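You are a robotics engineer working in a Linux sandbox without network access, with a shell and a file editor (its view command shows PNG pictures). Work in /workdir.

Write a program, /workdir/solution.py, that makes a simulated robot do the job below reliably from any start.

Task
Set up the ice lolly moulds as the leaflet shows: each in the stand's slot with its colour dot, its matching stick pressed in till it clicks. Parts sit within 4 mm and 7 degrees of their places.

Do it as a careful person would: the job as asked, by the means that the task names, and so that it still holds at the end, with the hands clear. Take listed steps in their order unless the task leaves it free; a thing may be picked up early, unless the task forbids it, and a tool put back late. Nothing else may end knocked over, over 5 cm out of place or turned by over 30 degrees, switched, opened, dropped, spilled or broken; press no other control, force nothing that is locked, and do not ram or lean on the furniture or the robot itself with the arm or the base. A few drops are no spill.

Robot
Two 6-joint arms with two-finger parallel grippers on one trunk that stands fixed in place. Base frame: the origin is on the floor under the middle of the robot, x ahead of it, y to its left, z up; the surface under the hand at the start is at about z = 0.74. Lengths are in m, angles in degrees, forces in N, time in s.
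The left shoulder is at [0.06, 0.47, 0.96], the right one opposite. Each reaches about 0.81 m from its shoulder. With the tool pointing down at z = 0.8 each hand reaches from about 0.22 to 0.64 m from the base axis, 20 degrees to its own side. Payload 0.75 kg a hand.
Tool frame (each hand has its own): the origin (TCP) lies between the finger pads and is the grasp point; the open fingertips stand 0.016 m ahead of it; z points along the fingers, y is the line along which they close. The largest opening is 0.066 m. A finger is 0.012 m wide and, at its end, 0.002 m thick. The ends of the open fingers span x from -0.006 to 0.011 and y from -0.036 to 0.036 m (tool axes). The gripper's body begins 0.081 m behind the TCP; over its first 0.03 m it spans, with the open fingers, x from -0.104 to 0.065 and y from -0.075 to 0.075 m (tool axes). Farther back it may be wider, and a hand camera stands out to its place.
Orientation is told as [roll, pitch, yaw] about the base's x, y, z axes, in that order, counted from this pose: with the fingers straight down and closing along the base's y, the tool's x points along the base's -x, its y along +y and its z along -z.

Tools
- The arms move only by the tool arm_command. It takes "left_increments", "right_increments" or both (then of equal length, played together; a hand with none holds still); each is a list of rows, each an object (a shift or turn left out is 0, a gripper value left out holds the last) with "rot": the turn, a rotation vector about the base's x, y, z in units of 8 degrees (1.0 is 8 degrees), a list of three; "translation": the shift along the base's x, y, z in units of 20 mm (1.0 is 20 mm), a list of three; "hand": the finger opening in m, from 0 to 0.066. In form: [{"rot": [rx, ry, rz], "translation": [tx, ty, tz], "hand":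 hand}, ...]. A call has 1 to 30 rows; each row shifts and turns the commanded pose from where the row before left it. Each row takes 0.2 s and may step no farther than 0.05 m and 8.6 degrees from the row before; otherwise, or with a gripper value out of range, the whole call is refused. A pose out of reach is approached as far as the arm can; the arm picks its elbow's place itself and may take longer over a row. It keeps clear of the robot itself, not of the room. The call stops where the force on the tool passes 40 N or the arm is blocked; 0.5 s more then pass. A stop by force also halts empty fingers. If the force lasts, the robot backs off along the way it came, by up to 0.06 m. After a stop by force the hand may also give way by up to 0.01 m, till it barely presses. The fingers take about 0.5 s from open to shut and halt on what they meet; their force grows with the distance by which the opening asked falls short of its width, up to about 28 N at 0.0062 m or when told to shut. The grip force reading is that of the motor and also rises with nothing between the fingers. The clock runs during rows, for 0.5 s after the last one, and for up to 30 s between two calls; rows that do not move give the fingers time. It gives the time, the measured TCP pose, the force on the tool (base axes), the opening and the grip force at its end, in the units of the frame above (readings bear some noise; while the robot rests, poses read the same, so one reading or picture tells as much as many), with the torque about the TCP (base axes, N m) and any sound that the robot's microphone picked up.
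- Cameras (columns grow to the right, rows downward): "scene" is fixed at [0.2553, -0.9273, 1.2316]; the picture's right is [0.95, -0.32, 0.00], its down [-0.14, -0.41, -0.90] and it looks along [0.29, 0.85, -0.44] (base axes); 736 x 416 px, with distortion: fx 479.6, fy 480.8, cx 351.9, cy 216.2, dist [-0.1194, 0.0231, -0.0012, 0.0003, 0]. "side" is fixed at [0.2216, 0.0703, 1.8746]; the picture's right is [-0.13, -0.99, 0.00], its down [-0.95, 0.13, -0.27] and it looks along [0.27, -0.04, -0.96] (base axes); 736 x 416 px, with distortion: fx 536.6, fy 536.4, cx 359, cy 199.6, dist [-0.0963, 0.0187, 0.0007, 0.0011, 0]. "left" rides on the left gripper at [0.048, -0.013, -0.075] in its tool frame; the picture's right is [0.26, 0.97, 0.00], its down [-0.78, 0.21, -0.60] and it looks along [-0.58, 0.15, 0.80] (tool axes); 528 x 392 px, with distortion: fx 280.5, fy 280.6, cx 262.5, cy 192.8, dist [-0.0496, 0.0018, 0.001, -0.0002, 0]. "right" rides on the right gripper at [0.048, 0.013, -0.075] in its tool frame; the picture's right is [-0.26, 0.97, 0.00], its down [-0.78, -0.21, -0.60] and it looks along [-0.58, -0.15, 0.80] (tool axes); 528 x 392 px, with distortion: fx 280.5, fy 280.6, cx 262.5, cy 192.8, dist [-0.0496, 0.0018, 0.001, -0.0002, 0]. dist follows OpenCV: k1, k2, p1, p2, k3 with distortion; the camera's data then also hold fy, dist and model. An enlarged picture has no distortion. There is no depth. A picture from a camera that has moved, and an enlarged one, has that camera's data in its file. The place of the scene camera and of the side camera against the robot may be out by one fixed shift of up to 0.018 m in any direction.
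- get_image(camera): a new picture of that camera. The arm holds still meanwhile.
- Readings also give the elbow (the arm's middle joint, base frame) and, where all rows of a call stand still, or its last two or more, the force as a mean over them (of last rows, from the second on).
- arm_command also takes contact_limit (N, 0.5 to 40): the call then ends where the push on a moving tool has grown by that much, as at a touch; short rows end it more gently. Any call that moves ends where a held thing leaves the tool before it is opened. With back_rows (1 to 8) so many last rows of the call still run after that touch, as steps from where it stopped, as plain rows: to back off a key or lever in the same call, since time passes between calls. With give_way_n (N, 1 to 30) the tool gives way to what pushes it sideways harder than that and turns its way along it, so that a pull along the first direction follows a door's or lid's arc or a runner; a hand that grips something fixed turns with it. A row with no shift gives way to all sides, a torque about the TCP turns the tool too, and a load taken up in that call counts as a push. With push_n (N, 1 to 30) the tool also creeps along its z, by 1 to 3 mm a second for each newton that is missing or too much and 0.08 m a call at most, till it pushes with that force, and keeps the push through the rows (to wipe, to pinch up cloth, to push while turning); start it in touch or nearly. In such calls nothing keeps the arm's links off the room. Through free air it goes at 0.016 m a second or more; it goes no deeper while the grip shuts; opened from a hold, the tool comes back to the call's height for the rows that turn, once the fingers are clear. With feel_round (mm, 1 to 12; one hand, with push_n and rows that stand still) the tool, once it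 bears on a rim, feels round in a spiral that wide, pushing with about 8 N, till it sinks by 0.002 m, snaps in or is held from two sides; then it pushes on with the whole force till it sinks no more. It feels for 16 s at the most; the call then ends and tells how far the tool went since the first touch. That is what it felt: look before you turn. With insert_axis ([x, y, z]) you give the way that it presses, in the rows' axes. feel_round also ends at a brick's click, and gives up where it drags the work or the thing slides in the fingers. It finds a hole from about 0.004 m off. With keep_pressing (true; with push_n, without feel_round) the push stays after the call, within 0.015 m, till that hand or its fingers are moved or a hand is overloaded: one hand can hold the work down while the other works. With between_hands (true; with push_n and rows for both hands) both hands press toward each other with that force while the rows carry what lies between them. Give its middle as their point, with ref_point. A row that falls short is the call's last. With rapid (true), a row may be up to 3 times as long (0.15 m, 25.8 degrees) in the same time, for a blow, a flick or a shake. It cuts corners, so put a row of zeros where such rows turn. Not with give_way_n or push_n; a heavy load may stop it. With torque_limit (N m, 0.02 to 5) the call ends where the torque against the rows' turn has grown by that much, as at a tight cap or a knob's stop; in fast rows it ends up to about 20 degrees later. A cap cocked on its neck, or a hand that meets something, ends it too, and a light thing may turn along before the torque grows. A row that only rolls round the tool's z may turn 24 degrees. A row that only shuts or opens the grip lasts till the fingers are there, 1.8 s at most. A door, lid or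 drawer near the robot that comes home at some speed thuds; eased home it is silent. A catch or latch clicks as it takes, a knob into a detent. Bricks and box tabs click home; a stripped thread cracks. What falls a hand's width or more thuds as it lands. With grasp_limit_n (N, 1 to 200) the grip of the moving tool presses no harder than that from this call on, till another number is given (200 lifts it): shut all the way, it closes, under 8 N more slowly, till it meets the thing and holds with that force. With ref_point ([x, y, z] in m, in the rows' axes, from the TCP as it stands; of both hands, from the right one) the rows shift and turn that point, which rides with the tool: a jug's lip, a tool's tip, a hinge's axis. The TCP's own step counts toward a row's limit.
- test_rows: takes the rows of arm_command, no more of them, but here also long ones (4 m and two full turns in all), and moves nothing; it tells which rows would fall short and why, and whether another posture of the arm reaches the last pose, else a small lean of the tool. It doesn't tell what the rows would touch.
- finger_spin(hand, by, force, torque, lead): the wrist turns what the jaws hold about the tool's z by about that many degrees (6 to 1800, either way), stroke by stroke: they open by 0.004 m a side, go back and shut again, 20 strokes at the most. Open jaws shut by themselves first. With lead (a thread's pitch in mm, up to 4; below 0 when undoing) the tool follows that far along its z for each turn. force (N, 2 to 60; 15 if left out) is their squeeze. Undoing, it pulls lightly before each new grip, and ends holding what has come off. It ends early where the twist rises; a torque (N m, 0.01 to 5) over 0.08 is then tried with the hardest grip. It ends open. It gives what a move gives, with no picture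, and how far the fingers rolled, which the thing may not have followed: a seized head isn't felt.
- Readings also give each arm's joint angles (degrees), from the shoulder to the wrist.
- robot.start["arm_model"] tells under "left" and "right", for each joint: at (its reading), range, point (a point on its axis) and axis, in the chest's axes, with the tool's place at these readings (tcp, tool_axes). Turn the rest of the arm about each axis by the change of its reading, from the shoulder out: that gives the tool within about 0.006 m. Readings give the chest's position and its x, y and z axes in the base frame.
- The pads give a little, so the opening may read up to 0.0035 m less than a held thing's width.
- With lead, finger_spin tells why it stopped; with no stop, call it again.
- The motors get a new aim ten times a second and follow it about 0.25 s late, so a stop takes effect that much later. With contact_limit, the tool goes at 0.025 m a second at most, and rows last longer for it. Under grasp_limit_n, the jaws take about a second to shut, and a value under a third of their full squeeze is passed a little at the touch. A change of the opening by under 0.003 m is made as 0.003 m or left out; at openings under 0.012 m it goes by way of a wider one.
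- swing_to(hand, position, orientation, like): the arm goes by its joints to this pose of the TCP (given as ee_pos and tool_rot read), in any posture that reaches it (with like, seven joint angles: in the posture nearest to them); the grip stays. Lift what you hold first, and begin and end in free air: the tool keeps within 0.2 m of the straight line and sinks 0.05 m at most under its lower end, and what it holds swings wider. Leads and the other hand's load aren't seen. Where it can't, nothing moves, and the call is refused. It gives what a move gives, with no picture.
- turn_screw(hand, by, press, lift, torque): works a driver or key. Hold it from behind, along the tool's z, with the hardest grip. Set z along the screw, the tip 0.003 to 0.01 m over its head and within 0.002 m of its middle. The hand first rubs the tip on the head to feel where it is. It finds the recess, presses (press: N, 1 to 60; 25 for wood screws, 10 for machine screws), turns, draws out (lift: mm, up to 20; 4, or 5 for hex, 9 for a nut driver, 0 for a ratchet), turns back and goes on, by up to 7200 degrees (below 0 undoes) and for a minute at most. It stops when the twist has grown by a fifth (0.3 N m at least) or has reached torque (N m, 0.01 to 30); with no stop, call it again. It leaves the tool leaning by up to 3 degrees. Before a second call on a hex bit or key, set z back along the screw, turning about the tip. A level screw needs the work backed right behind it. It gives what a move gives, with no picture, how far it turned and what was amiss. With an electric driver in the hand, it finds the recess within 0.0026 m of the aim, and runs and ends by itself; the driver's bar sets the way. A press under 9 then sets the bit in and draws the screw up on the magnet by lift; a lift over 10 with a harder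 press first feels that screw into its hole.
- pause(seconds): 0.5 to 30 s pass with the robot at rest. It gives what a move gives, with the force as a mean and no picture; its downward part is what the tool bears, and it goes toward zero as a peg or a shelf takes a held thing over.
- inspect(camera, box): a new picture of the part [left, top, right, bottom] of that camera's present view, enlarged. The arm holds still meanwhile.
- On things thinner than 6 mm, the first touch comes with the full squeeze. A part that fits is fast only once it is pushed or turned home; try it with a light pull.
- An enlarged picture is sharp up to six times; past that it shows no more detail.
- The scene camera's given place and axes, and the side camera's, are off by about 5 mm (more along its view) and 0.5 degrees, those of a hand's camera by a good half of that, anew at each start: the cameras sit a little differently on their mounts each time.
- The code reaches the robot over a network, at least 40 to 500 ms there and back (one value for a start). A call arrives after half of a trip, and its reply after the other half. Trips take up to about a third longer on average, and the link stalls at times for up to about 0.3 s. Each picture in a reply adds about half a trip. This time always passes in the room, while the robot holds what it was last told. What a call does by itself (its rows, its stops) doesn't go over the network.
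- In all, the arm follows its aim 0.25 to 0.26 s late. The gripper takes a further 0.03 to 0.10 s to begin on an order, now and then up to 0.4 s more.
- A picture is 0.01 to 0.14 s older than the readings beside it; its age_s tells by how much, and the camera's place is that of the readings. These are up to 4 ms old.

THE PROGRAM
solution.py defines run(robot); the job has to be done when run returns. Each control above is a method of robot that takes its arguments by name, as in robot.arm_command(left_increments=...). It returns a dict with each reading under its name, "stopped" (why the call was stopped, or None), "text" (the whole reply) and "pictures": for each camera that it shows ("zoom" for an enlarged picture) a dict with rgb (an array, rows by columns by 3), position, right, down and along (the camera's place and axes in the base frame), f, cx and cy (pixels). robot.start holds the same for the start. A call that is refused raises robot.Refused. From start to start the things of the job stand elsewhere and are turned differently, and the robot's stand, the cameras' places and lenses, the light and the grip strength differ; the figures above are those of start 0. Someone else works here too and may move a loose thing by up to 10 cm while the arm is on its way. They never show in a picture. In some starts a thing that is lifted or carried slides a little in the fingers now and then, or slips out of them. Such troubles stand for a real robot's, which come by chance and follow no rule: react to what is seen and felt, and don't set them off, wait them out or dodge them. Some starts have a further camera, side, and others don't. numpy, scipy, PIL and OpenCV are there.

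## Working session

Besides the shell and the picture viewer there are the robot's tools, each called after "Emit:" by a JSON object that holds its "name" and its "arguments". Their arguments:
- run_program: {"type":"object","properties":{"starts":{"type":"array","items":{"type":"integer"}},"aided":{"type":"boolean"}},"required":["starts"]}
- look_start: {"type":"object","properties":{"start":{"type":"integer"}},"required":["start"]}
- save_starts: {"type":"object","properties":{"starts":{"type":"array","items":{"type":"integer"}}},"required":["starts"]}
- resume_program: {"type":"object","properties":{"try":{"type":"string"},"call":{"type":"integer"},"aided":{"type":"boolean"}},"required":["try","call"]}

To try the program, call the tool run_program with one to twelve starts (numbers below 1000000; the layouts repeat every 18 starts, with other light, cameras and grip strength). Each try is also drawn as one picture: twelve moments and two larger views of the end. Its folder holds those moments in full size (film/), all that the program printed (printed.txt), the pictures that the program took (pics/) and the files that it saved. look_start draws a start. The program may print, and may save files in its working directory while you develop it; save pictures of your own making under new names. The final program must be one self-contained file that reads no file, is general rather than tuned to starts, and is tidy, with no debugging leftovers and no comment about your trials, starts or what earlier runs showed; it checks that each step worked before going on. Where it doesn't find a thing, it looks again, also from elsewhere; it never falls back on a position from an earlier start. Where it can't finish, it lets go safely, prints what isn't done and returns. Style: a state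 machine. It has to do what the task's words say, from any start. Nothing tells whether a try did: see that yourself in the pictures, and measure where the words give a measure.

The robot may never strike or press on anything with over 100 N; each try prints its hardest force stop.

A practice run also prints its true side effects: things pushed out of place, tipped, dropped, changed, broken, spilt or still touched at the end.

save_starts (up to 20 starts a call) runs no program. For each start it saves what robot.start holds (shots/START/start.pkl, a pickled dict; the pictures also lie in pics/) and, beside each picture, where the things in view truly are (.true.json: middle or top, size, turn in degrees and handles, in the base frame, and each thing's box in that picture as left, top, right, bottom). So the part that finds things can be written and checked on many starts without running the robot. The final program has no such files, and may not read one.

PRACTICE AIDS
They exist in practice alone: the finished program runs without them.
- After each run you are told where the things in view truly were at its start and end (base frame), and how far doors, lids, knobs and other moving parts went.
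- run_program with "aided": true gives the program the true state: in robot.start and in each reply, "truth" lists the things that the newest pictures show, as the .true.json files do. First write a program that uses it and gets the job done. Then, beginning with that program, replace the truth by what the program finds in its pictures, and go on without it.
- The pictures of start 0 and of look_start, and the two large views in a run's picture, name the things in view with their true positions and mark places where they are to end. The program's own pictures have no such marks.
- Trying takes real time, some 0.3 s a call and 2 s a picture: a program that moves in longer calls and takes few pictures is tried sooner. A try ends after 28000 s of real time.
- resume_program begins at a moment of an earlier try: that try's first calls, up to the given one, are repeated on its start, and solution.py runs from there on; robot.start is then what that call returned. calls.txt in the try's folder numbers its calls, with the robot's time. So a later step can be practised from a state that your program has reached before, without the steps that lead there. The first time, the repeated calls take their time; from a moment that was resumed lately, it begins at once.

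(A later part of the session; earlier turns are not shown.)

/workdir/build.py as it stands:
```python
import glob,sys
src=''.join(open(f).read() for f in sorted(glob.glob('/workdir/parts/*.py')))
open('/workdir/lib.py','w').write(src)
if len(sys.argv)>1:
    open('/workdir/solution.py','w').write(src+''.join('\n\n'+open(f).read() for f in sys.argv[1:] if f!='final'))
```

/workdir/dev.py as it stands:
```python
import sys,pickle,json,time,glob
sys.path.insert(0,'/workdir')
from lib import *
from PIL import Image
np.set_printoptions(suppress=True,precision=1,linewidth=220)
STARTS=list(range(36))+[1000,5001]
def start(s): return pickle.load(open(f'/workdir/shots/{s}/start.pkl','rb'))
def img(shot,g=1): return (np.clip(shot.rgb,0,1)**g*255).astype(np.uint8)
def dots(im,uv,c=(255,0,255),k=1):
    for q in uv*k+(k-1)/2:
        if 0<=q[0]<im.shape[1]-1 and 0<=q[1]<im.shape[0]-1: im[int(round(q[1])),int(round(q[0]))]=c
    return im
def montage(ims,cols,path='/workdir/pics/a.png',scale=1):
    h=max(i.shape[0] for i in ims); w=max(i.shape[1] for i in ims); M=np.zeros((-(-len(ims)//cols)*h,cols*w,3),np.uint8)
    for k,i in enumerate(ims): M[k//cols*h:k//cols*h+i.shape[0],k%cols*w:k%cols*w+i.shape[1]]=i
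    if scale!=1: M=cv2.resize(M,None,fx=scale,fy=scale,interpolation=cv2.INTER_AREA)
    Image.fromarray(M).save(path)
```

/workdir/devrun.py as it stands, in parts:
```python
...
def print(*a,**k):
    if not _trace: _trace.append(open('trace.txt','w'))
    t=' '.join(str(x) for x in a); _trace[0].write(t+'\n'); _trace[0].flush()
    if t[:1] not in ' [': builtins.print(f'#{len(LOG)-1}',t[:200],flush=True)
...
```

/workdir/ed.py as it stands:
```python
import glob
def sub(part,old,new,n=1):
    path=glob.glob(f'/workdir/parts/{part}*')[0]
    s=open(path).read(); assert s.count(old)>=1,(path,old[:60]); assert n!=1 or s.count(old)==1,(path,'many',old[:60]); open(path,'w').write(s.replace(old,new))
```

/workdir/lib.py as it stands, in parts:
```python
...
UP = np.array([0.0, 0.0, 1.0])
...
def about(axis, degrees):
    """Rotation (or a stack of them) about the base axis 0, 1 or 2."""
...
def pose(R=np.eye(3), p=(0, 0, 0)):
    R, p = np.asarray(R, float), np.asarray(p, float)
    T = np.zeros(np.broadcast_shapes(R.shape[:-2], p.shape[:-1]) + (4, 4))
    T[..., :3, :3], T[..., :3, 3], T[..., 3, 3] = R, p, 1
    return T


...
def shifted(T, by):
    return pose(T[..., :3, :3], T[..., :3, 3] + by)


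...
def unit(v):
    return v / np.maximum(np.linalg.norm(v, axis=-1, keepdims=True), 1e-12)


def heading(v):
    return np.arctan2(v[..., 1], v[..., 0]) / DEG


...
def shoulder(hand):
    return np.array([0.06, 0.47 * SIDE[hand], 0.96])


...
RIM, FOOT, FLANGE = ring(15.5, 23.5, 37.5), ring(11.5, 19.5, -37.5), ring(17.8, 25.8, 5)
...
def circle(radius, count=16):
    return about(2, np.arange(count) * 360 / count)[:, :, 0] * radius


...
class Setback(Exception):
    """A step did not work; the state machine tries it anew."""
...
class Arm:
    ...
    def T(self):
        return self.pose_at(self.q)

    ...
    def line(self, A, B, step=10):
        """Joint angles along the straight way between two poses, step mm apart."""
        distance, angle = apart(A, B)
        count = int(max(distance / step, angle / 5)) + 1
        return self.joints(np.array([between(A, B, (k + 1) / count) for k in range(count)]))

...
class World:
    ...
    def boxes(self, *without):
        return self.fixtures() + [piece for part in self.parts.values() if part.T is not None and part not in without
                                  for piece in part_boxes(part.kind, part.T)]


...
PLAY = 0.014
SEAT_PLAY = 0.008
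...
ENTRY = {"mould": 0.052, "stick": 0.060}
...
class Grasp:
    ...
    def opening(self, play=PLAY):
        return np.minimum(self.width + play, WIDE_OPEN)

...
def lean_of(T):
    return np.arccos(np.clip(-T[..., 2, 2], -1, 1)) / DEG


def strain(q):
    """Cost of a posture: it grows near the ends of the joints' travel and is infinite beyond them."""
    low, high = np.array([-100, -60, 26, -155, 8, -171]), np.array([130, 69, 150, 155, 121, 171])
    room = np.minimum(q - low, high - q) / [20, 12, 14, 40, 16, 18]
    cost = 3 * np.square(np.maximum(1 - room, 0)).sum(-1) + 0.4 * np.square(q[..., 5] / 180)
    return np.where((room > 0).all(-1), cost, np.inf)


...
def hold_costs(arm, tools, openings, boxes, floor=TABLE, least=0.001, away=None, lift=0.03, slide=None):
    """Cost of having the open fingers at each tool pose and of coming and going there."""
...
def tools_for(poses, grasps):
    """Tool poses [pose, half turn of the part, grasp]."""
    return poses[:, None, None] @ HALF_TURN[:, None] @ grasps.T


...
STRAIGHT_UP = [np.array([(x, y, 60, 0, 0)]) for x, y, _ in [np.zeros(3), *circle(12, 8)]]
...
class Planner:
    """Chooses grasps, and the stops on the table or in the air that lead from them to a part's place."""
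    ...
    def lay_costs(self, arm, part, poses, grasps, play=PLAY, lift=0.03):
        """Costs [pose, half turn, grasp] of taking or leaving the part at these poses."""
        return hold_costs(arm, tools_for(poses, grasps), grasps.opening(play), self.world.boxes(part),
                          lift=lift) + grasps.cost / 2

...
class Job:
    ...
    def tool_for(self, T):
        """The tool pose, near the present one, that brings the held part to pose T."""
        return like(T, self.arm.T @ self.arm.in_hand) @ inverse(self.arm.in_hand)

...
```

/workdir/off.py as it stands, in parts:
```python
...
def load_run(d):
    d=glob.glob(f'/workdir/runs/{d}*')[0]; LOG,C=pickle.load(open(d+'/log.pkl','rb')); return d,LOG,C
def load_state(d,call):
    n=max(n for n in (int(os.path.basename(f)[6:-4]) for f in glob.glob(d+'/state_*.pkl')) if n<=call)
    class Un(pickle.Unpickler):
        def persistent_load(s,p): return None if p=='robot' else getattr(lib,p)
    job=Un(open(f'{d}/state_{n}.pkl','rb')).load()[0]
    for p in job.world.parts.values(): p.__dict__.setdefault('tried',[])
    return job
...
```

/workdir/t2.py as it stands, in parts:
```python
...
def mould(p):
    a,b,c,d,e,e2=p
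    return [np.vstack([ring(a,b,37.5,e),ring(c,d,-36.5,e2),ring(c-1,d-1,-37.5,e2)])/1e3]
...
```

```bash
cd /workdir; cat parts/80_scout.py; cat devrun.py
```

```text
# ---------------------------------------------------------------- looking about

# Tool poses of the left arm (x, y, azimuth, lean, roll) from which its camera covers its half of the table.
SWEEP = ((0.32, 0.35, -45, 45, -135), (0.56, 0.45, 0, 30, -135), (0.62, 0.35, 0, 30, -135),
         (0.56, 0.25, -20, 45, -135), (0.52, 0.08, -45, 45, -135), (0.38, 0.15, -45, 30, -135),
         (0.32, 0.05, -45, 30, -135))
# Views of the stand by the left arm: place along it, azimuth, lean, roll and distance.
STAND_VIEWS = ((0.04, -10, 30, -90, 0.27), (0.06, -15, 25, 0, 0.25), (0.06, -30, 30, 30, 0.28))
LOOKALIKES = pose(np.array([about(2, 90), about(1, 180), about(1, 180) @ about(2, 90)]))
# Ways in which a part can lie between the fingers.
PINCHED = [pose(about(1, swing), PINCH) @ pose(about(2, roll), (x, 0, z)) for swing in range(0, 360, 15)
           for roll in (0, 90) for x in (-0.008, 0, 0.008) for z in np.arange(-0.036, 0.04, 0.009)]
# Ways in which it can be askew there.
SLIPS = np.array([nudged(pose(p=PINCH), step) @ pose(p=-PINCH)
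                  for step in itertools.product((-6, 0, 6), [0], (0, 6), *[(-18, 0, 18)] * 3)])


def corners(shape, T):
    return apply(T, np.vstack([solid[::len(solid) // 12] for solid in SHAPES[shape]]))


class Scout:
    """Keeps the picture of the world true, with the hands' cameras."""

    def __init__(self, world, arms, navigator):
        self.world, self.arms, self.navigator = world, arms, navigator
        self.detours = {hand: itertools.cycle([np.zeros(3), *circle(0.03, 4)]) for hand in HANDS}

    def view(self, arm, goal):
        self.navigator.travel(arm, goal, None if arm.held else WIDE_OPEN)
        return arm.look()

    def view_of(self, arm, part, points, near):
        """A picture of these points of the part, and round it, from somewhere near that tool pose."""
        return self.view(arm, self.navigator.vantage(arm, near, points, arm.opening if arm.held else WIDE_OPEN, part))

    def sweep(self, arm):
        """Pictures of this arm's half of the table, from slightly other places each time."""
        side, detour = SIDE[arm.hand], next(self.detours[arm.hand])
        self.navigator.make_room_for(arm)
        return [self.view(arm, pose(aim(azimuth * side, lean, roll * side), detour + (x, y * side, 1.1)))
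                for x, y, azimuth, lean, roll in SWEEP]

    def stand_views(self, arm, middle):
        side, shots = SIDE[arm.hand], []
        self.navigator.make_room_for(arm)
        for along, azimuth, lean, roll, distance in STAND_VIEWS:
            R = aim(azimuth * side, lean, roll * side)
            eye = middle + [0, along * side, 0] - distance * sight_line(arm, R)
            T = pose(R, np.maximum(eye - R @ arm.mount[:3, 3], [-1, -1, 0.92]))
            if np.isfinite(strain(arm.joints(T))):
                shots.append(self.view(arm, T))
        return shots

    def survey(self):
        """Look over the whole table, calibrate the arms on the stand and find everything."""
        world, shots = self.world, []
        for arm in self.arms.values():
            shots += self.sweep(arm)
            arm.balance(shots)
            places = [place for shot in shots for _, place in dot_row(shot)]
            if places:
                shots += self.stand_views(arm, np.percentile(places, (10, 90), 0).mean(0) - [DOT_OFFSET, 0, 0])
        rows = [dot_row(shot) for shot in shots[::-1]]
        world.order = order_from(rows)
        world.stand = calibrate(self.arms.values(), shots, world.order, stand_from(max(rows, key=len), world.order))
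        for arm in self.arms.values():
            arm.balance(shots, box_corners(*world.stand_box()))
        self.find_fixtures(shots)
        for colour in HUES:
            for kind, T in find_pair(shots, world, colour).items():
                world.parts[kind, colour].T = T

    def find_fixtures(self, shots):
        world = self.world
        drainer, leaflet = find_drainer(shots), find_leaflet(shots, world.stand)
        world.drainer = world.drainer if drainer is None else drainer
        world.leaflet = world.leaflet if leaflet is None else leaflet
        world.heaps = find_heaps(shots)

    def stand_seen(self, shot, guess=None):
        """Correct the pose of the stand from one picture, if it is about where it was thought or is guessed to be."""
        world, prior = self.world, belief((4, 4, 2), (0.6, 0.6, 1.5))
        fit = stand_fit(shot, world.order, levelled(world.stand if guess is None else guess, STAND_TOP), prior, wide=True)
        if fit.support < 35 or not dots_near(shot, world.order, fit.T, 0.002):
            return False
        world.move_stand(fit.T)
        return True

    def find_stand(self):
        """Look for the stand anew, first where it was and then over the whole table."""
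        world, arms = self.world, [arm for arm in self.arms.values() if not arm.held]
        for look in (lambda arm: self.stand_views(arm, world.stand[:3, 3]), self.sweep):
            for arm in arms:
                for shot in sorted(filter(dot_row, look(arm)), key=lambda shot: -len(dot_row(shot))):
                    if self.stand_seen(shot, stand_from(dot_row(shot), world.order)):
                        return
        raise Setback("the stand is not to be seen")

    def apart_from_partner(self, shot, part):
        """The shot, allowing for the other part of that colour if that one is in the stand or in the hand."""
        partner = self.world.partner(part)
        if partner is shot.arm.held:
            return shot.with_twin(partner.kind, shot.arm.T @ shot.arm.in_hand)
        return shot.with_twin(partner.kind, partner.T) if partner.seated else shot

    def lying_fit(self, shot, part, starts, prior):
        shot = sifted(self.apart_from_partner(shot, part), self.world, part.colour)
        return best_fit(shot, part.kind, part.colour, starts, prior, cover_for(shot, self.world, part.colour))

    def recognised(self, shot, part):
        """Correct the pose of a lying part from a picture of all of it, if that shows it as it was thought to lie."""
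        prior = belief((6, 6, 3), (4, 4, 8))
        starts = [nudged(part.T, np.r_[shift, 0, 0, 0]) for shift in np.vstack([np.zeros(3), circle(8, 4)])]
        fit = self.lying_fit(shot, part, starts, prior)
        doubt = fit.score < 0.75 or self.lying_fit(shot, part, fit.T @ LOOKALIKES, prior).gain > fit.gain + 10
        if fit.score < 0.6 or fit.length < 30 or (doubt and not part.studied):
            return False
        part.T = fit.T
        for other in self.world.loose():
            if other is not part and apart(other.T, part.T)[0] < 130 and shot.shows(corners(other.kind, other.T)).all():
                fit = self.lying_fit(shot, other, [other.T], prior)
                other.T = fit.T if fit.score > 0.8 and fit.length > 150 else other.T
        return True

    def still_there(self, shot, part):
        """Correct the pose of a lying part from close by, unless the picture speaks against its being there."""
        fit = self.lying_fit(shot, part, [part.T], belief((3, 3, 1.5), (1.5, 1.5, 4)))
        if fit.score > 0.6 and fit.length > 30 and np.less(apart(fit.T, part.T), (8, 12)).all():
            part.T = fit.T
            return True
        return fit.length < 60

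    def seen_in_hand(self, shot, arm, spread=((4, 1.5, 4), (2.5, 8, 2.5))):
        """Correct the pose of the part in that arm's fingers; the spread is given in the tool's axes."""
        part, tool = arm.held, arm.T
        shot = self.apart_from_partner(shot, part)
        cover = hiding(shot, part.colour)

        def fit_from(in_hand, least=0):
            prior = belief(*np.maximum(spread, least), tool[:3, :3], tool[:3, :3] @ (PINCH - in_hand[:3, 3]))
            return best_fit(shot, part.kind, part.colour, [tool @ in_hand], prior, cover)

        def likeliest(guesses):
            proof = evidence(shot, part.colour, cover)
            return sorted(guesses, key=lambda guess: -proof[shot.silhouette(SOLIDS[part.kind], tool @ guess)].sum())

        fit = fit_from(arm.in_hand)
        if fit.score < 0.8:
            guesses = [shifted(arm.in_hand, slide * UP) for slide in (0.005, 0.01)]
            rivals = [fit_from(guess) for guess in guesses + unlike(likeliest(PINCHED)[:80], 10, 20)[:12]]
            rivals += [fit_from(guess, [[2], [6]]) for guess in unlike(likeliest(SLIPS @ arm.in_hand)[:40], 6, 12)[:8]]
            fit = max([fit] + [rival for rival in rivals if rival.score > 0.7],
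                      key=lambda rival: rival.gain - sum(mismatch(rival.T, tool @ arm.in_hand)) / 2)
        if fit.score < 0.6 or fit.length < 40:
            return False
        arm.in_hand = inverse(tool) @ fit.T
        return True

    def seen_in_slot(self, shot, part):
        """Correct the pose of a mould, or of a stick with its mould, that is in the stand."""
        goal, slot = self.world.goal(part), self.world.goal(self.world.parts["mould", part.colour])
        shot, prior = self.apart_from_partner(shot, part), belief((2, 2, 2), (3, 3, 3), lever=slot[:3, 3] - goal[:3, 3])
        starts = [nudged(slot, (0, 0, 0, *tip, 0)) @ inverse(slot) @ goal
                  for tip in ((0, 0), (8, 0), (-8, 0), (0, 8), (0, -8))]
        shape, cover = "seated " + part.kind, hiding(shot, part.colour)
        fit = best_fit(shot, shape, part.colour, starts, prior, cover, goal)
        if apart(fit.T, goal)[1] > 5:
            prior = belief((2, 2, 2), (10, 10, 5), lever=slot[:3, 3] - fit.T[:3, 3])
            fit = best_fit(shot, shape, part.colour, [fit.T, nudged(fit.T, difference(fit.T, goal) / 2)], prior, cover)
        if fit.score < 0.65 or fit.length < 80:
            return False
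        part.T = fit.T
        if part.kind == "stick":
            self.world.partner(part).T = fit.T @ inverse(STICK_IN_MOULD)
        return True

    def confirm(self, part):
        """Find the stand anew with a free hand and see whether the part is in its place there."""
        self.find_stand()
        place = self.world.goal(part)[:3, 3]
        arm = min((arm for arm in self.arms.values() if not arm.held), key=lambda arm: -SIDE[arm.hand] * place[1])
        if not any([self.seen_in_slot(shot, part) for shot in self.stand_views(arm, place)]):
            part.lose(self.world.goal(part))
            raise Setback(f"the {part} is not in its place")

    def study(self, part, place):
        """Look at a place from three sides and take the part's pose from that, if it lies there."""
        options = {arm: self.navigator.viewpoints(arm, place) for arm in self.arms.values() if not arm.held}
        arm = max(options, key=lambda arm: np.exp(-options[arm][2]).sum())
        (q, eyes, costs), shots = options[arm], []
        self.navigator.make_room_for(arm)
        for _ in range(min(3, len(q))):
            best = costs.argmin()
            shots.append(self.apart_from_partner(self.view(arm, q[best]), part))
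            costs = costs + 5 * np.exp(-np.square(np.linalg.norm(unit(eyes - place) - unit(eyes[best] - place), axis=1) / 0.5))
        found = sightings(shots, self.world, part.colour, thorough=True)
        for k, guess in enumerate(found):
            expected = np.linalg.norm(guess.T[:3, 3] - place) < 0.1 and not self.world.occupied(guess.T[:3, 3])
            if guess.kind == part.kind and (expected or guess.quality > 0.7) and all(
                    apart(other.T, guess.T)[0] > 30 for other in found[:k]):
                part.T, part.studied = guess.T, True
                return True
        return False

    def locate(self, part):
        """Look over the table anew, then for the part: where it was, where its colour shows, under the drainer."""
        world, shots = self.world, [shot for arm in self.arms.values() for shot in self.sweep(arm)]
        self.find_fixtures(shots)
        shots = [sifted(self.apart_from_partner(shot, part), world, part.colour) for shot in shots]
        leads = [guess.T[:3, 3] for guess in sightings(shots, world, part.colour) if guess.kind == part.kind][:2]
        if part.last_place is not None:
            leads.append(np.r_[part.last_place[:2], TABLE + 0.025])
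        leads += [shot.on_level(pixel, TABLE + 0.025) for shot, pixel in patches_of(shots, part.colour, 1)]
        leads = sorted(leads, key=world.occupied)[:5]
        if world.drainer is not None:
            leads.append(world.drainer[:3, 3] - 0.04 * UP)
        return any(self.study(part, place) for k, place in enumerate(leads)
                   if all(np.linalg.norm(place - other) > 0.05 for other in leads[:k]))
import pickle,time,os,traceback
np.set_printoptions(suppress=True,precision=1,linewidth=200)
LOG=[]; TRUTH={}; CASES=[]
import builtins
_trace=[]
def print(*a,**k):
    if not _trace: _trace.append(open('trace.txt','w'))
    t=' '.join(str(x) for x in a); _trace[0].write(t+'\n'); _trace[0].flush()
    if t[:1] not in ' [': builtins.print(f'#{len(LOG)-1}',t[:200],flush=True)
class Rec:
    def __init__(s,robot): s.r=robot; s.start=robot.start; s.Refused=robot.Refused; s.note('start',{},robot.start)
    def note(s,n,k,r):
        LOG.append((n,k,r))
        for t in r.get('truth',[]): TRUTH[t['name']]=t
        if r.get('heard') or r.get('stopped'): print('     !',len(LOG)-1,r.get('heard'),str(r.get('stopped'))[:150])
    def __getattr__(s,n):
        f=getattr(s.r,n)
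        def g(**k):
            r=f(**k); s.note(n,k,r); return r
        return g
def true_of(part):
    t=TRUTH.get(f'{part.colour} lolly {part.kind}')
    return '' if not t else f"true {(np.array(t['centre'])*1e3).round().astype(int).tolist()} {t['tilt']:.0f} {t['yaw']:.0f}"
def est(T): return 'None' if T is None else f"{(T[:3,3]*1e3).round().astype(int).tolist()} {np.arccos(np.clip(T[2,2],-1,1))/DEG:.0f} {heading(T[:,0]):.0f}"
FITS=[]
_best_fit=best_fit
def best_fit(*a,**k):
    f=_best_fit(*a,**k); FITS.append(f); return f
_stand_fit=stand_fit
def stand_fit(*a,**k):
    f=_stand_fit(*a,**k); FITS.append(f); return f
def traced(name):
    f=getattr(Scout,name)
    def g(self,shot,*a,**k):
        FITS.clear(); x=a[0] if a and name!='stand_seen' else None
        get=lambda: self.world.stand if x is None else (x.in_hand if isinstance(x,Arm) else x.T)
        before=get(); part=x.held if isinstance(x,Arm) else x; w=self.world
        case=dict(name=name,call=len(LOG)-1,cam=shot.T.copy(),gains=shot.arm.gains,blind=np.packbits(shot.blind),stand=w.stand,drainer=w.drainer,order=w.order,tool=shot.arm.T,opening=shot.arm.opening,hand=shot.arm.hand,
                  held=shot.arm.held and (shot.arm.held.kind,shot.arm.T@shot.arm.in_hand))
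        if part: case.update(kind=part.kind,colour=part.colour,T=x.T@x.in_hand if isinstance(x,Arm) else x.T,holder=x.T if isinstance(x,Arm) else None,goal=w.goal(part),partner=w.partner(part).T if w.partner(part).seated else None,truth=TRUTH.get(f'{part.colour} lolly {part.kind}'))
        case['picture']=next((r['pictures'][shot.arm.hand] for n,k2,r in LOG[::-1] if n=='get_image' and shot.arm.hand in r['pictures'] and np.allclose(joints_near(shot.arm.hand,camera_pose(r['pictures'][shot.arm.hand])@inverse(shot.arm.given_mount),shot.q),shot.q,atol=.05)),None); case['true_stand']=TRUTH.get('lolly stand'); CASES.append(case)
        ok=f(self,shot,*a,**k); case['ok']=ok; fit=FITS[0]
        if name=='seen_in_slot': before=self.world.goal(x)
        print(f"     {name} #{len(LOG)-1} {'ok' if ok else 'NO'} s{fit.score:.2f} n{fit.support} L{fit.length:.0f} fits{len(FITS)}",difference(like(get(),before),before) if ok else '',
              [round(float(g.gain/max(fit.gain,1)),2) for g in FITS[1:2]] if name=='recognised' else '')
        return ok
    setattr(Scout,name,g)
for n in ('stand_seen','recognised','still_there','seen_in_hand','seen_in_slot'): traced(n)
_study=Scout.study
def study(self,part,place):
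    ok=_study(self,part,place); print('     study',part,(place*1e3).round(),ok,est(part.T),true_of(part),'#',len(LOG)-1); return ok
Scout.study=study
def rel(arm):
    p=arm.held; t=TRUTH.get(f'{p.colour} lolly {p.kind}'); st=TRUTH.get('lolly stand')
    if not t or not st: return ''
    if p.kind=='stick': m=TRUTH[f'{p.colour} lolly mould']; g=np.array(m['centre'])+[0,0,.0325]; mt=m['tilt']
    else: g=apply(pose(about(2,st['yaw']),np.array(st['centre'])+[0,0,.022]),np.array([[SLOT_PLACES[JOB.world.order.index(p.colour)],0,0]]))[0]; mt=0
    return f"true rel {(np.array(t['centre'])-g)*1e3} tilt {t['tilt']:.0f}/{mt:.0f} est rel {difference(arm.T@arm.in_hand,JOB.target)[:3]} F{arm.reply[arm.hand+'_contact_force']}"
_follow=Arm.follow
def follow(self,legs,*a,**k):
    _follow(self,legs,*a,**k); who=[f.name for f in traceback.extract_stack()[-5:-1]]
    if self.held and {'insert','press','lower'}&set(who): print('       ',len(LOG)-1,who[-2],rel(self))
Arm.follow=follow
_glide=Arm.glide
def glide(self,*poses,**k):
    _glide(self,*poses,**k); e=difference(self.T,poses[-1])
    if np.linalg.norm(e[:3])>5: print('        missed',len(LOG)-1,traceback.extract_stack()[-2].name,e)
Arm.glide=glide
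class Pick(pickle.Pickler):
    def persistent_id(s,o): return 'robot' if isinstance(o,Rec) else (o.__name__ if isinstance(o,type) and o.__module__==Rec.__module__ else None)
def dev_run(robot):
    global JOB
    R=Rec(robot); t0=time.time(); job=Job(R); state=job.survey; base=0
    if os.path.exists('/workdir/resume.txt') and robot.start['t']>1:
        path=open('/workdir/resume.txt').read().strip()
        class Un(pickle.Unpickler):
            def persistent_load(s,p): return R if p=='robot' else globals()[p]
        job,name,base=Un(open(path,'rb')).load(); job.planner=Planner(job.world,job.arms); state=getattr(job,name); LOG[:0]=[('old',{},{})]*base
    JOB=job
    try:
        while state:
            name=state.__name__; p=job.part; a=job.arm
            if name in ('choose','check') and job.planner:
                try:
                    P,job.planner=job.planner,None; o,job.outlook=job.outlook,None
                    Pick(open(f'state_{len(LOG)-1}.pkl','wb')).dump((job,name,len(LOG)-1))
                except Exception as e: print('nopickle',e)
                job.planner,job.outlook=P,o
            s=f'[{len(LOG)-1} {time.time()-t0:.0f}s] {name}'
            if name in ('approach','grasp'):
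                r=job.reach; s+=f" {p} {r.arm.hand} {r.grasp.feature} c{r.cost:.1f} g{r.grasp.cost:.1f} w{r.grasp.width/MM:.0f} l{lean_of(r.grasp.T):.0f} wl{lean_of(r.T):.0f} gap{clearance(placed(r.T,hand_balls(r.arm.hand,r.opening)),job.world.boxes(p),0)/MM:.0f} {est(p.T)} {true_of(p)}"
            elif a and a.held: s+=f" {a.hand} o{a.opening/MM:.1f} l{lean_of(inverse(a.in_hand)):.0f} F{a.reply[a.hand+'_contact_force']} {est(a.T@a.in_hand)} {true_of(a.held)}"
            elif name=='choose' and p: s+=f' after {p} {est(p.T)} {true_of(p)}'
            print(s,flush=True)
            try: state=state()
            except (Setback,R.Refused) as trouble: state=job.after(trouble,state)
            if name=='survey' and job.planner: print('   errands',[str(p) for p in job.errands],'stand',est(job.world.stand),'drainer',est(job.world.drainer))
            if time.time()-t0>LIMIT or len(LOG)>1500: print('dev time limit'); break
    except Exception: print(' ',traceback.format_exc()); print('CRASH',traceback.format_exc()[-150:])
    finally:
        st=TRUTH.get('lolly stand')
        if st and job.world.order:
            out=[]
            for p in job.world.parts.values():
                t=TRUTH.get(f'{p.colour} lolly {p.kind}')
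                g=apply(pose(about(2,st['yaw']),np.array(st['centre'])+[0,0,.022+(.0325 if p.kind=='stick' else 0)]),np.array([[SLOT_PLACES[job.world.order.index(p.colour)],0,0]]))[0]
                out.append(f"{p.colour[0]}{p.kind[0]} "+(f"{np.linalg.norm(t['centre']-g)*1e3:.0f}/{t['tilt']:.0f}" if t else '?'))
            print('END',f'{time.time()-t0:.0f}s',' '.join(out))
        pickle.dump((LOG,CASES),open('log.pkl','wb'))
import sys
LIMIT=12000
run=dev_run
```

```bash
cd /workdir; cp -r parts parts_v4; cat > e1.py <<'EOF'
from ed import sub
sub('90','INSIDE = {"mould": 0.030,','INSIDE = {"mould": 0.025,')
sub('50','[:3] @ away > 9:','[:3] @ away > 12:')
sub('70','''STRAIGHT_UP = [np.array([(x, y, 60, 0, 0)]) for x, y, _ in [np.zeros(3), *circle(12, 8)]]
''','''STRAIGHT_UP = [np.array([(x, y, 60, 0, 0)]) for x, y, _ in [np.zeros(3), *circle(12, 8)]]
STRAIGHT_UP += [np.array([(0, 0, rise, 0, 0), (x, y, 60, 0, 0)]) for rise in (40, 20, 5) for x, y, _ in circle(40, 8)]
''')
sub('70','''            if not np.isfinite(strain(q[-1])) or np.isnan(q).any():
                return np.inf
''','''            if np.isnan(q).any():
                return np.inf
''')
sub('70','''            return 4 * rubbing.max() ** 2 + 30 * (rubbing.mean() + rubbing[-1])

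        best = np.inf, ways[0]
''','''            return 4 * rubbing.max() ** 2 + 30 * (rubbing.mean() + rubbing[-1]) + 1000 * np.isinf(strain(q[-1]))

        best = np.inf, np.zeros((1, 5))
''')
sub('70','''    def lay_costs(self, arm, part, poses, grasps, play=PLAY, lift=0.03):
        """Costs [pose, half turn, grasp] of taking or leaving the part at these poses."""
        return hold_costs(arm, tools_for(poses, grasps), grasps.opening(play), self.world.boxes(part),
                          lift=lift) + grasps.cost / 2

    def seat_costs(self, arm, part, grasps):
        """Costs [half turn, grasp] of putting the part in its place."""
        costs = self.lay_costs(arm, part, self.world.goal(part)[None], grasps, SEAT_PLAY, ENTRY[part.kind])[0]
''','''    def lay_costs(self, arm, part, poses, grasps, play=PLAY, **room):
        """Costs [pose, half turn, grasp] of taking or leaving the part at these poses."""
        return hold_costs(arm, tools_for(poses, grasps), grasps.opening(play), self.world.boxes(part),
                          **room) + grasps.cost / 2

    def seat_costs(self, arm, part, grasps):
        """Costs [half turn, grasp] of putting the part in its place, with some reach to spare."""
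        goal = self.world.goal(part)
        costs = self.lay_costs(arm, part, goal[None], grasps, SEAT_PLAY, lift=ENTRY[part.kind],
                               slide=0.015 * unit(goal[:3, 3] - shoulder(arm.hand)))[0]
''')
sub('90','''            self.target = pose(about(2, heading(mould.T[:, 0])), rim - FLANGE.mean(0))
''','''            self.target = pose(about(2, heading(mould.T[:, 0])), rim - FLANGE.mean(0))
        if np.isnan(arm.line(shifted(self.tool_for(self.target), height * UP), self.tool_for(self.target))).any():
            raise Setback("its place is out of reach in this grasp")
''')
EOF
python e1.py; python build.py devrun.py; cat all13.sh; cat t42.py | head -40; cat t37.py; grep -n "def circle" -A4 parts/*.py
```

```text
export OMP_NUM_THREADS=1; python t13.py 18 19 20 21 22 23 24 25 26 > o1.txt 2>&1 & python t13.py 27 28 29 30 31 32 33 34 35 > o2.txt 2>&1; wait; cat o1.txt o2.txt
from off import *
d,LOG,C=load_run(sys.argv[1]); job=load_state(d,int(sys.argv[2])); w=job.world; p=w.parts[sys.argv[3],sys.argv[4]]; P=Planner(w,job.arms)
print(est(p.T),'leaflet',est(w.leaflet),[(est(T),(h*1e3).round()) for T,h in w.heaps]); o=P.outlook(p)
for name,b in (('all',w.boxes(p)),('fixtures',w.fixtures()),('no leaflet',w.fixtures()[:-1]+w.boxes(p)[len(w.fixtures()):]),('none',[])):
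    r=P.pick(p,o,b); print(name,r and f"{r.arm.hand} {r.grasp.feature} c{r.cost:.1f} g{r.grasp.cost:.1f} wl{lean_of(r.T):.0f} w{r.grasp.width/MM:.0f} {r.arm.joints(r.T)}")
ims=[]
for i in range(1,50):
    if LOG[i][0]=='get_image':
        s=shot_at(job,LOG,i)
        if s.shows(p.T[:3,3],20): ims.append(overlay(s,[(p.kind,p.T)],s.silhouette([box_corners(*w.fixtures()[-1])]),str(i)))
montage(ims[:3],3)
from off import *
# way_out at recorded grasps
def at(run,call,hand):
    d,LOG,C=load_run(run); job=load_state(d,call); c=[c for c in C if c['call']<=call and c['name']=='still_there'][-1]
    arm=job.arms[hand]; arm.take(LOG[call][2]); part=job.world.parts[c['kind'],c['colour']]; arm.hold(part,c['T']); P=Planner.__new__(Planner); P.world=job.world
    t0=time.time(); W=P.way_out(arm); print(run,call,part,est(c['T']),[difference(T,arm.T)[[0,1,2,5]].round().tolist() for T in W],f'{time.time()-t0:.1f}s')
    print('   gaps',np.concatenate([clearance(arm_balls(arm,arm.line(A,B,6)),job.world.boxes(part),0)*1e3 for A,B in zip([arm.T]+list(W),W)]).round())
    return job
for run in sys.argv[1:]:
    d,LOG,C=load_run(run)
    for c in C:
        if c['name']=='still_there' and c['ok'] and c['kind']=='stick':
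            i=next(i for i in range(c['call'],len(LOG)) if LOG[i][1].get('grasp_limit_n')); at(run,i,c['hand'])
parts/40_vision.py:269:def circle(radius, count=16):
parts/40_vision.py-270-    return about(2, np.arange(count) * 360 / count)[:, :, 0] * radius
parts/40_vision.py-271-
parts/40_vision.py-272-
parts/40_vision.py-273-def facing(shot, T, points, outward):
```

```bash
cd /workdir; cat off.py; ls runs/029_start38 | head -40; grep -n "" runs/029_start38/printed.txt | cut -c1-160 | head -40
```

```text
from dev import *
import lib,os
def load_run(d):
    d=glob.glob(f'/workdir/runs/{d}*')[0]; LOG,C=pickle.load(open(d+'/log.pkl','rb')); return d,LOG,C
def load_state(d,call):
    n=max(n for n in (int(os.path.basename(f)[6:-4]) for f in glob.glob(d+'/state_*.pkl')) if n<=call)
    class Un(pickle.Unpickler):
        def persistent_load(s,p): return None if p=='robot' else getattr(lib,p)
    job=Un(open(f'{d}/state_{n}.pkl','rb')).load()[0]
    for p in job.world.parts.values(): p.__dict__.setdefault('tried',[])
    return job
def shot_at(job,LOG,i):
    h=LOG[i][1]['camera']; arm=job.arms[h]; arm.take(next(r for n,k,r in LOG[i::-1] if h+'_ee_pos' in r)); return arm.look(LOG[i][2]['pictures'][h])
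def truth_at(LOG,i,name):
    return next((t for n,k,r in LOG[i::-1] for t in r.get('truth',[]) if t['name']==name),None)
def est(T): return 'None' if T is None else f"{(T[:3,3]*1e3).round().astype(int).tolist()} {np.arccos(np.clip(T[2,2],-1,1))/DEG:.0f} {heading(T[:,2] if abs(T[2,2])<.95 else T[:,0]):.0f}"
def overlay(sh,items=(),mask=None,label=''):
    im=img(sh).copy()
    if mask is not None: im[mask]=im[mask]//2+np.uint8([0,100,100])
    for kind,T in items:
        for p in lines_of(sh,kind,T)[:,3:5]: cv2.circle(im,tuple(np.round(p).astype(int).tolist()),1,(0,255,255),-1)
    cv2.putText(im,label,(3,14),0,.5,(255,0,255),1); return im
calls.txt
film
film.png
log.pkl
pics
printed.txt
solution.py
state_124.pkl
state_150.pkl
state_177.pkl
state_193.pkl
state_220.pkl
state_262.pkl
state_310.pkl
state_358.pkl
state_399.pkl
state_430.pkl
state_44.pkl
state_466.pkl
state_71.pkl
state_97.pkl
trace.txt
1:#501 purple stick, insert: out of reach
2:#503 purple stick, recover: out of reach
3:#505 purple stick, recover: out of reach
4:#507 purple stick, recover: out of reach
5:#509 purple stick, recover: out of reach
6:#511 purple stick, recover: out of reach
7:#513 purple stick, recover: out of reach
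8:#515 purple stick, recover: out of reach
9:#520 Not done: purple stick, orange stick
10:#520 END 1222s gm 1/0 rm 1/0 bm 1/0 ym 0/0 pm 0/0 om 1/0 gs 1/0 rs 1/0 bs 1/0 ys 0/0 ps 401/109 os 229/109
```

```bash
cd /workdir; sed -n '/^\[466/,/^\[505/p' runs/029_start38/trace.txt | cut -c1-190; cat > t48.py <<'EOF'
from off import *
# seat costs for each part at goal, old/new margin
d,LOG,C=load_run(sys.argv[1]); job=load_state(d,int(sys.argv[2])); w=job.world; P=Planner(w,job.arms)
for p in w.parts.values():
    if p.seated: continue
    for h,a in job.arms.items():
        g=P.square[p.kind]; c=P.seat_costs(a,p,g).min(0); k=np.argsort(c)[:5]
        print(p,h,[(str(g.feature[i])[:3],int(lean_of(g.T[i]).round()),round(float(c[i]),1)) for i in k if np.isfinite(c[i])])
EOF
python t48.py 029_start38 466
```

```text
[466 1134s] choose after purple stick [376, 336, 760] 109 -86 true [374, 335, 760] 109 93
[466 1135s] approach purple stick left blade c2.0 g0.0 w11 l115 wl6 gap30 [376, 336, 760] 109 -86 true [374, 335, 760] 109 93
     recognised #468 ok s0.98 n263 L323 fits2 [-0.1  0.2  0.6 -0.5  1.8 -0.7] [-0.72]
[469 1142s] grasp purple stick left blade c2.0 g0.0 w11 l115 wl6 gap30 [376, 336, 760] 109 -92 true [374, 335, 760] 109 93
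     still_there #470 ok s0.92 n193 L226 fits1 [-0.1 -0.8 -0.1  0.3 -0.3  0.1] 
[479 1151s] carry left o10.1 l115 F[-1.1, 0.0, -5.0] [376, 335, 821] 109 -90 true [374, 335, 821] 109 93
     seen_in_hand #480 ok s0.96 n296 L201 fits1 [ 0.3 -0.1  0.2 -1.   0.7 -1.2] 
[480 1152s] hand_over left o10.1 l114 F[-1.1, 0.0, -5.0] [376, 335, 821] 108 -86 true [374, 335, 821] 109 93
     seen_in_hand #483 ok s0.93 n285 L208 fits1 [-0.   0.1 -0.2 -1.2 -0.3  0.1] 
     seen_in_hand #485 ok s1.00 n138 L202 fits1 [-0.9 -2.7  1.8  0.8 -0.3  0.1] 
     seen_in_hand #487 ok s1.00 n173 L190 fits1 [ 0.6 -0.2  0.4 -0.1  0.3  0. ] 
[494 1176s] carry right o8.8 l20 F[-4.3, -4.3, 2.6] [313, 77, 867] 65 -145 true [309, 78, 870] 66 35
     seen_in_hand #495 ok s1.00 n105 L99 fits1 [-0.1  0.4 -1.2  0.2 -0.5 -0.2] 
[495 1176s] aim right o8.8 l20 F[-4.3, -4.3, 2.6] [313, 76, 867] 65 -144 true [309, 78, 870] 66 35
     stand_seen #499 ok s0.00 n139 L0 fits1 [ 0.8 -0.4  0.4 -0.1  0.1 -0.1] 
     seen_in_hand #499 ok s0.97 n97 L109 fits1 [ 2.2 -0.1  2.8 -0.6  4.7  0.4] 
     seen_in_slot #499 ok s1.00 n182 L378 fits1 [ 0.   0.4 -0.1 -0.1 -0.3  0.3] 
[500 1194s] insert right o8.8 l16 F[-8.5, -9.6, -1.9] [500, -29, 874] 0 91 true [494, -29, 875] 1 -89
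     seen_in_hand #501 ok s0.93 n114 L115 fits1 [ 0.4 -0.2 -2.5  2.4  0.1  0.3] 
purple stick, insert: out of reach
[501 1194s] recover right o8.8 l16 F[-8.5, -9.6, -1.9] [498, -28, 877] 2 91 true [494, -29, 875] 1 -89
purple stick, recover: out of reach
[503 1197s] recover right o8.8 l16 F[6.4, 6.5, 0.6] [500, -29, 873] 2 91 true [494, -29, 872] 1 -89
purple stick, recover: out of reach
[505 1200s] recover right o8.8 l16 F[2.1, 3.1, 0.9] [500, -29, 874] 2 91 true [494, -29, 872] 1 -89
purple stick left [('han', 50, 5.0), ('han', 50, 5.1), ('han', 30, 10.9), ('han', 40, 11.3), ('han', 40, 11.5)]
purple stick right [('han', 30, 1.8), ('han', 30, 1.8), ('han', 30, 2.1), ('han', 30, 2.1), ('han', 40, 3.2)]
orange stick left []
orange stick right [('han', 20, 0.8), ('han', 20, 0.9), ('han', 10, 1.0), ('han', 20, 1.2), ('han', 20, 1.3)]
```

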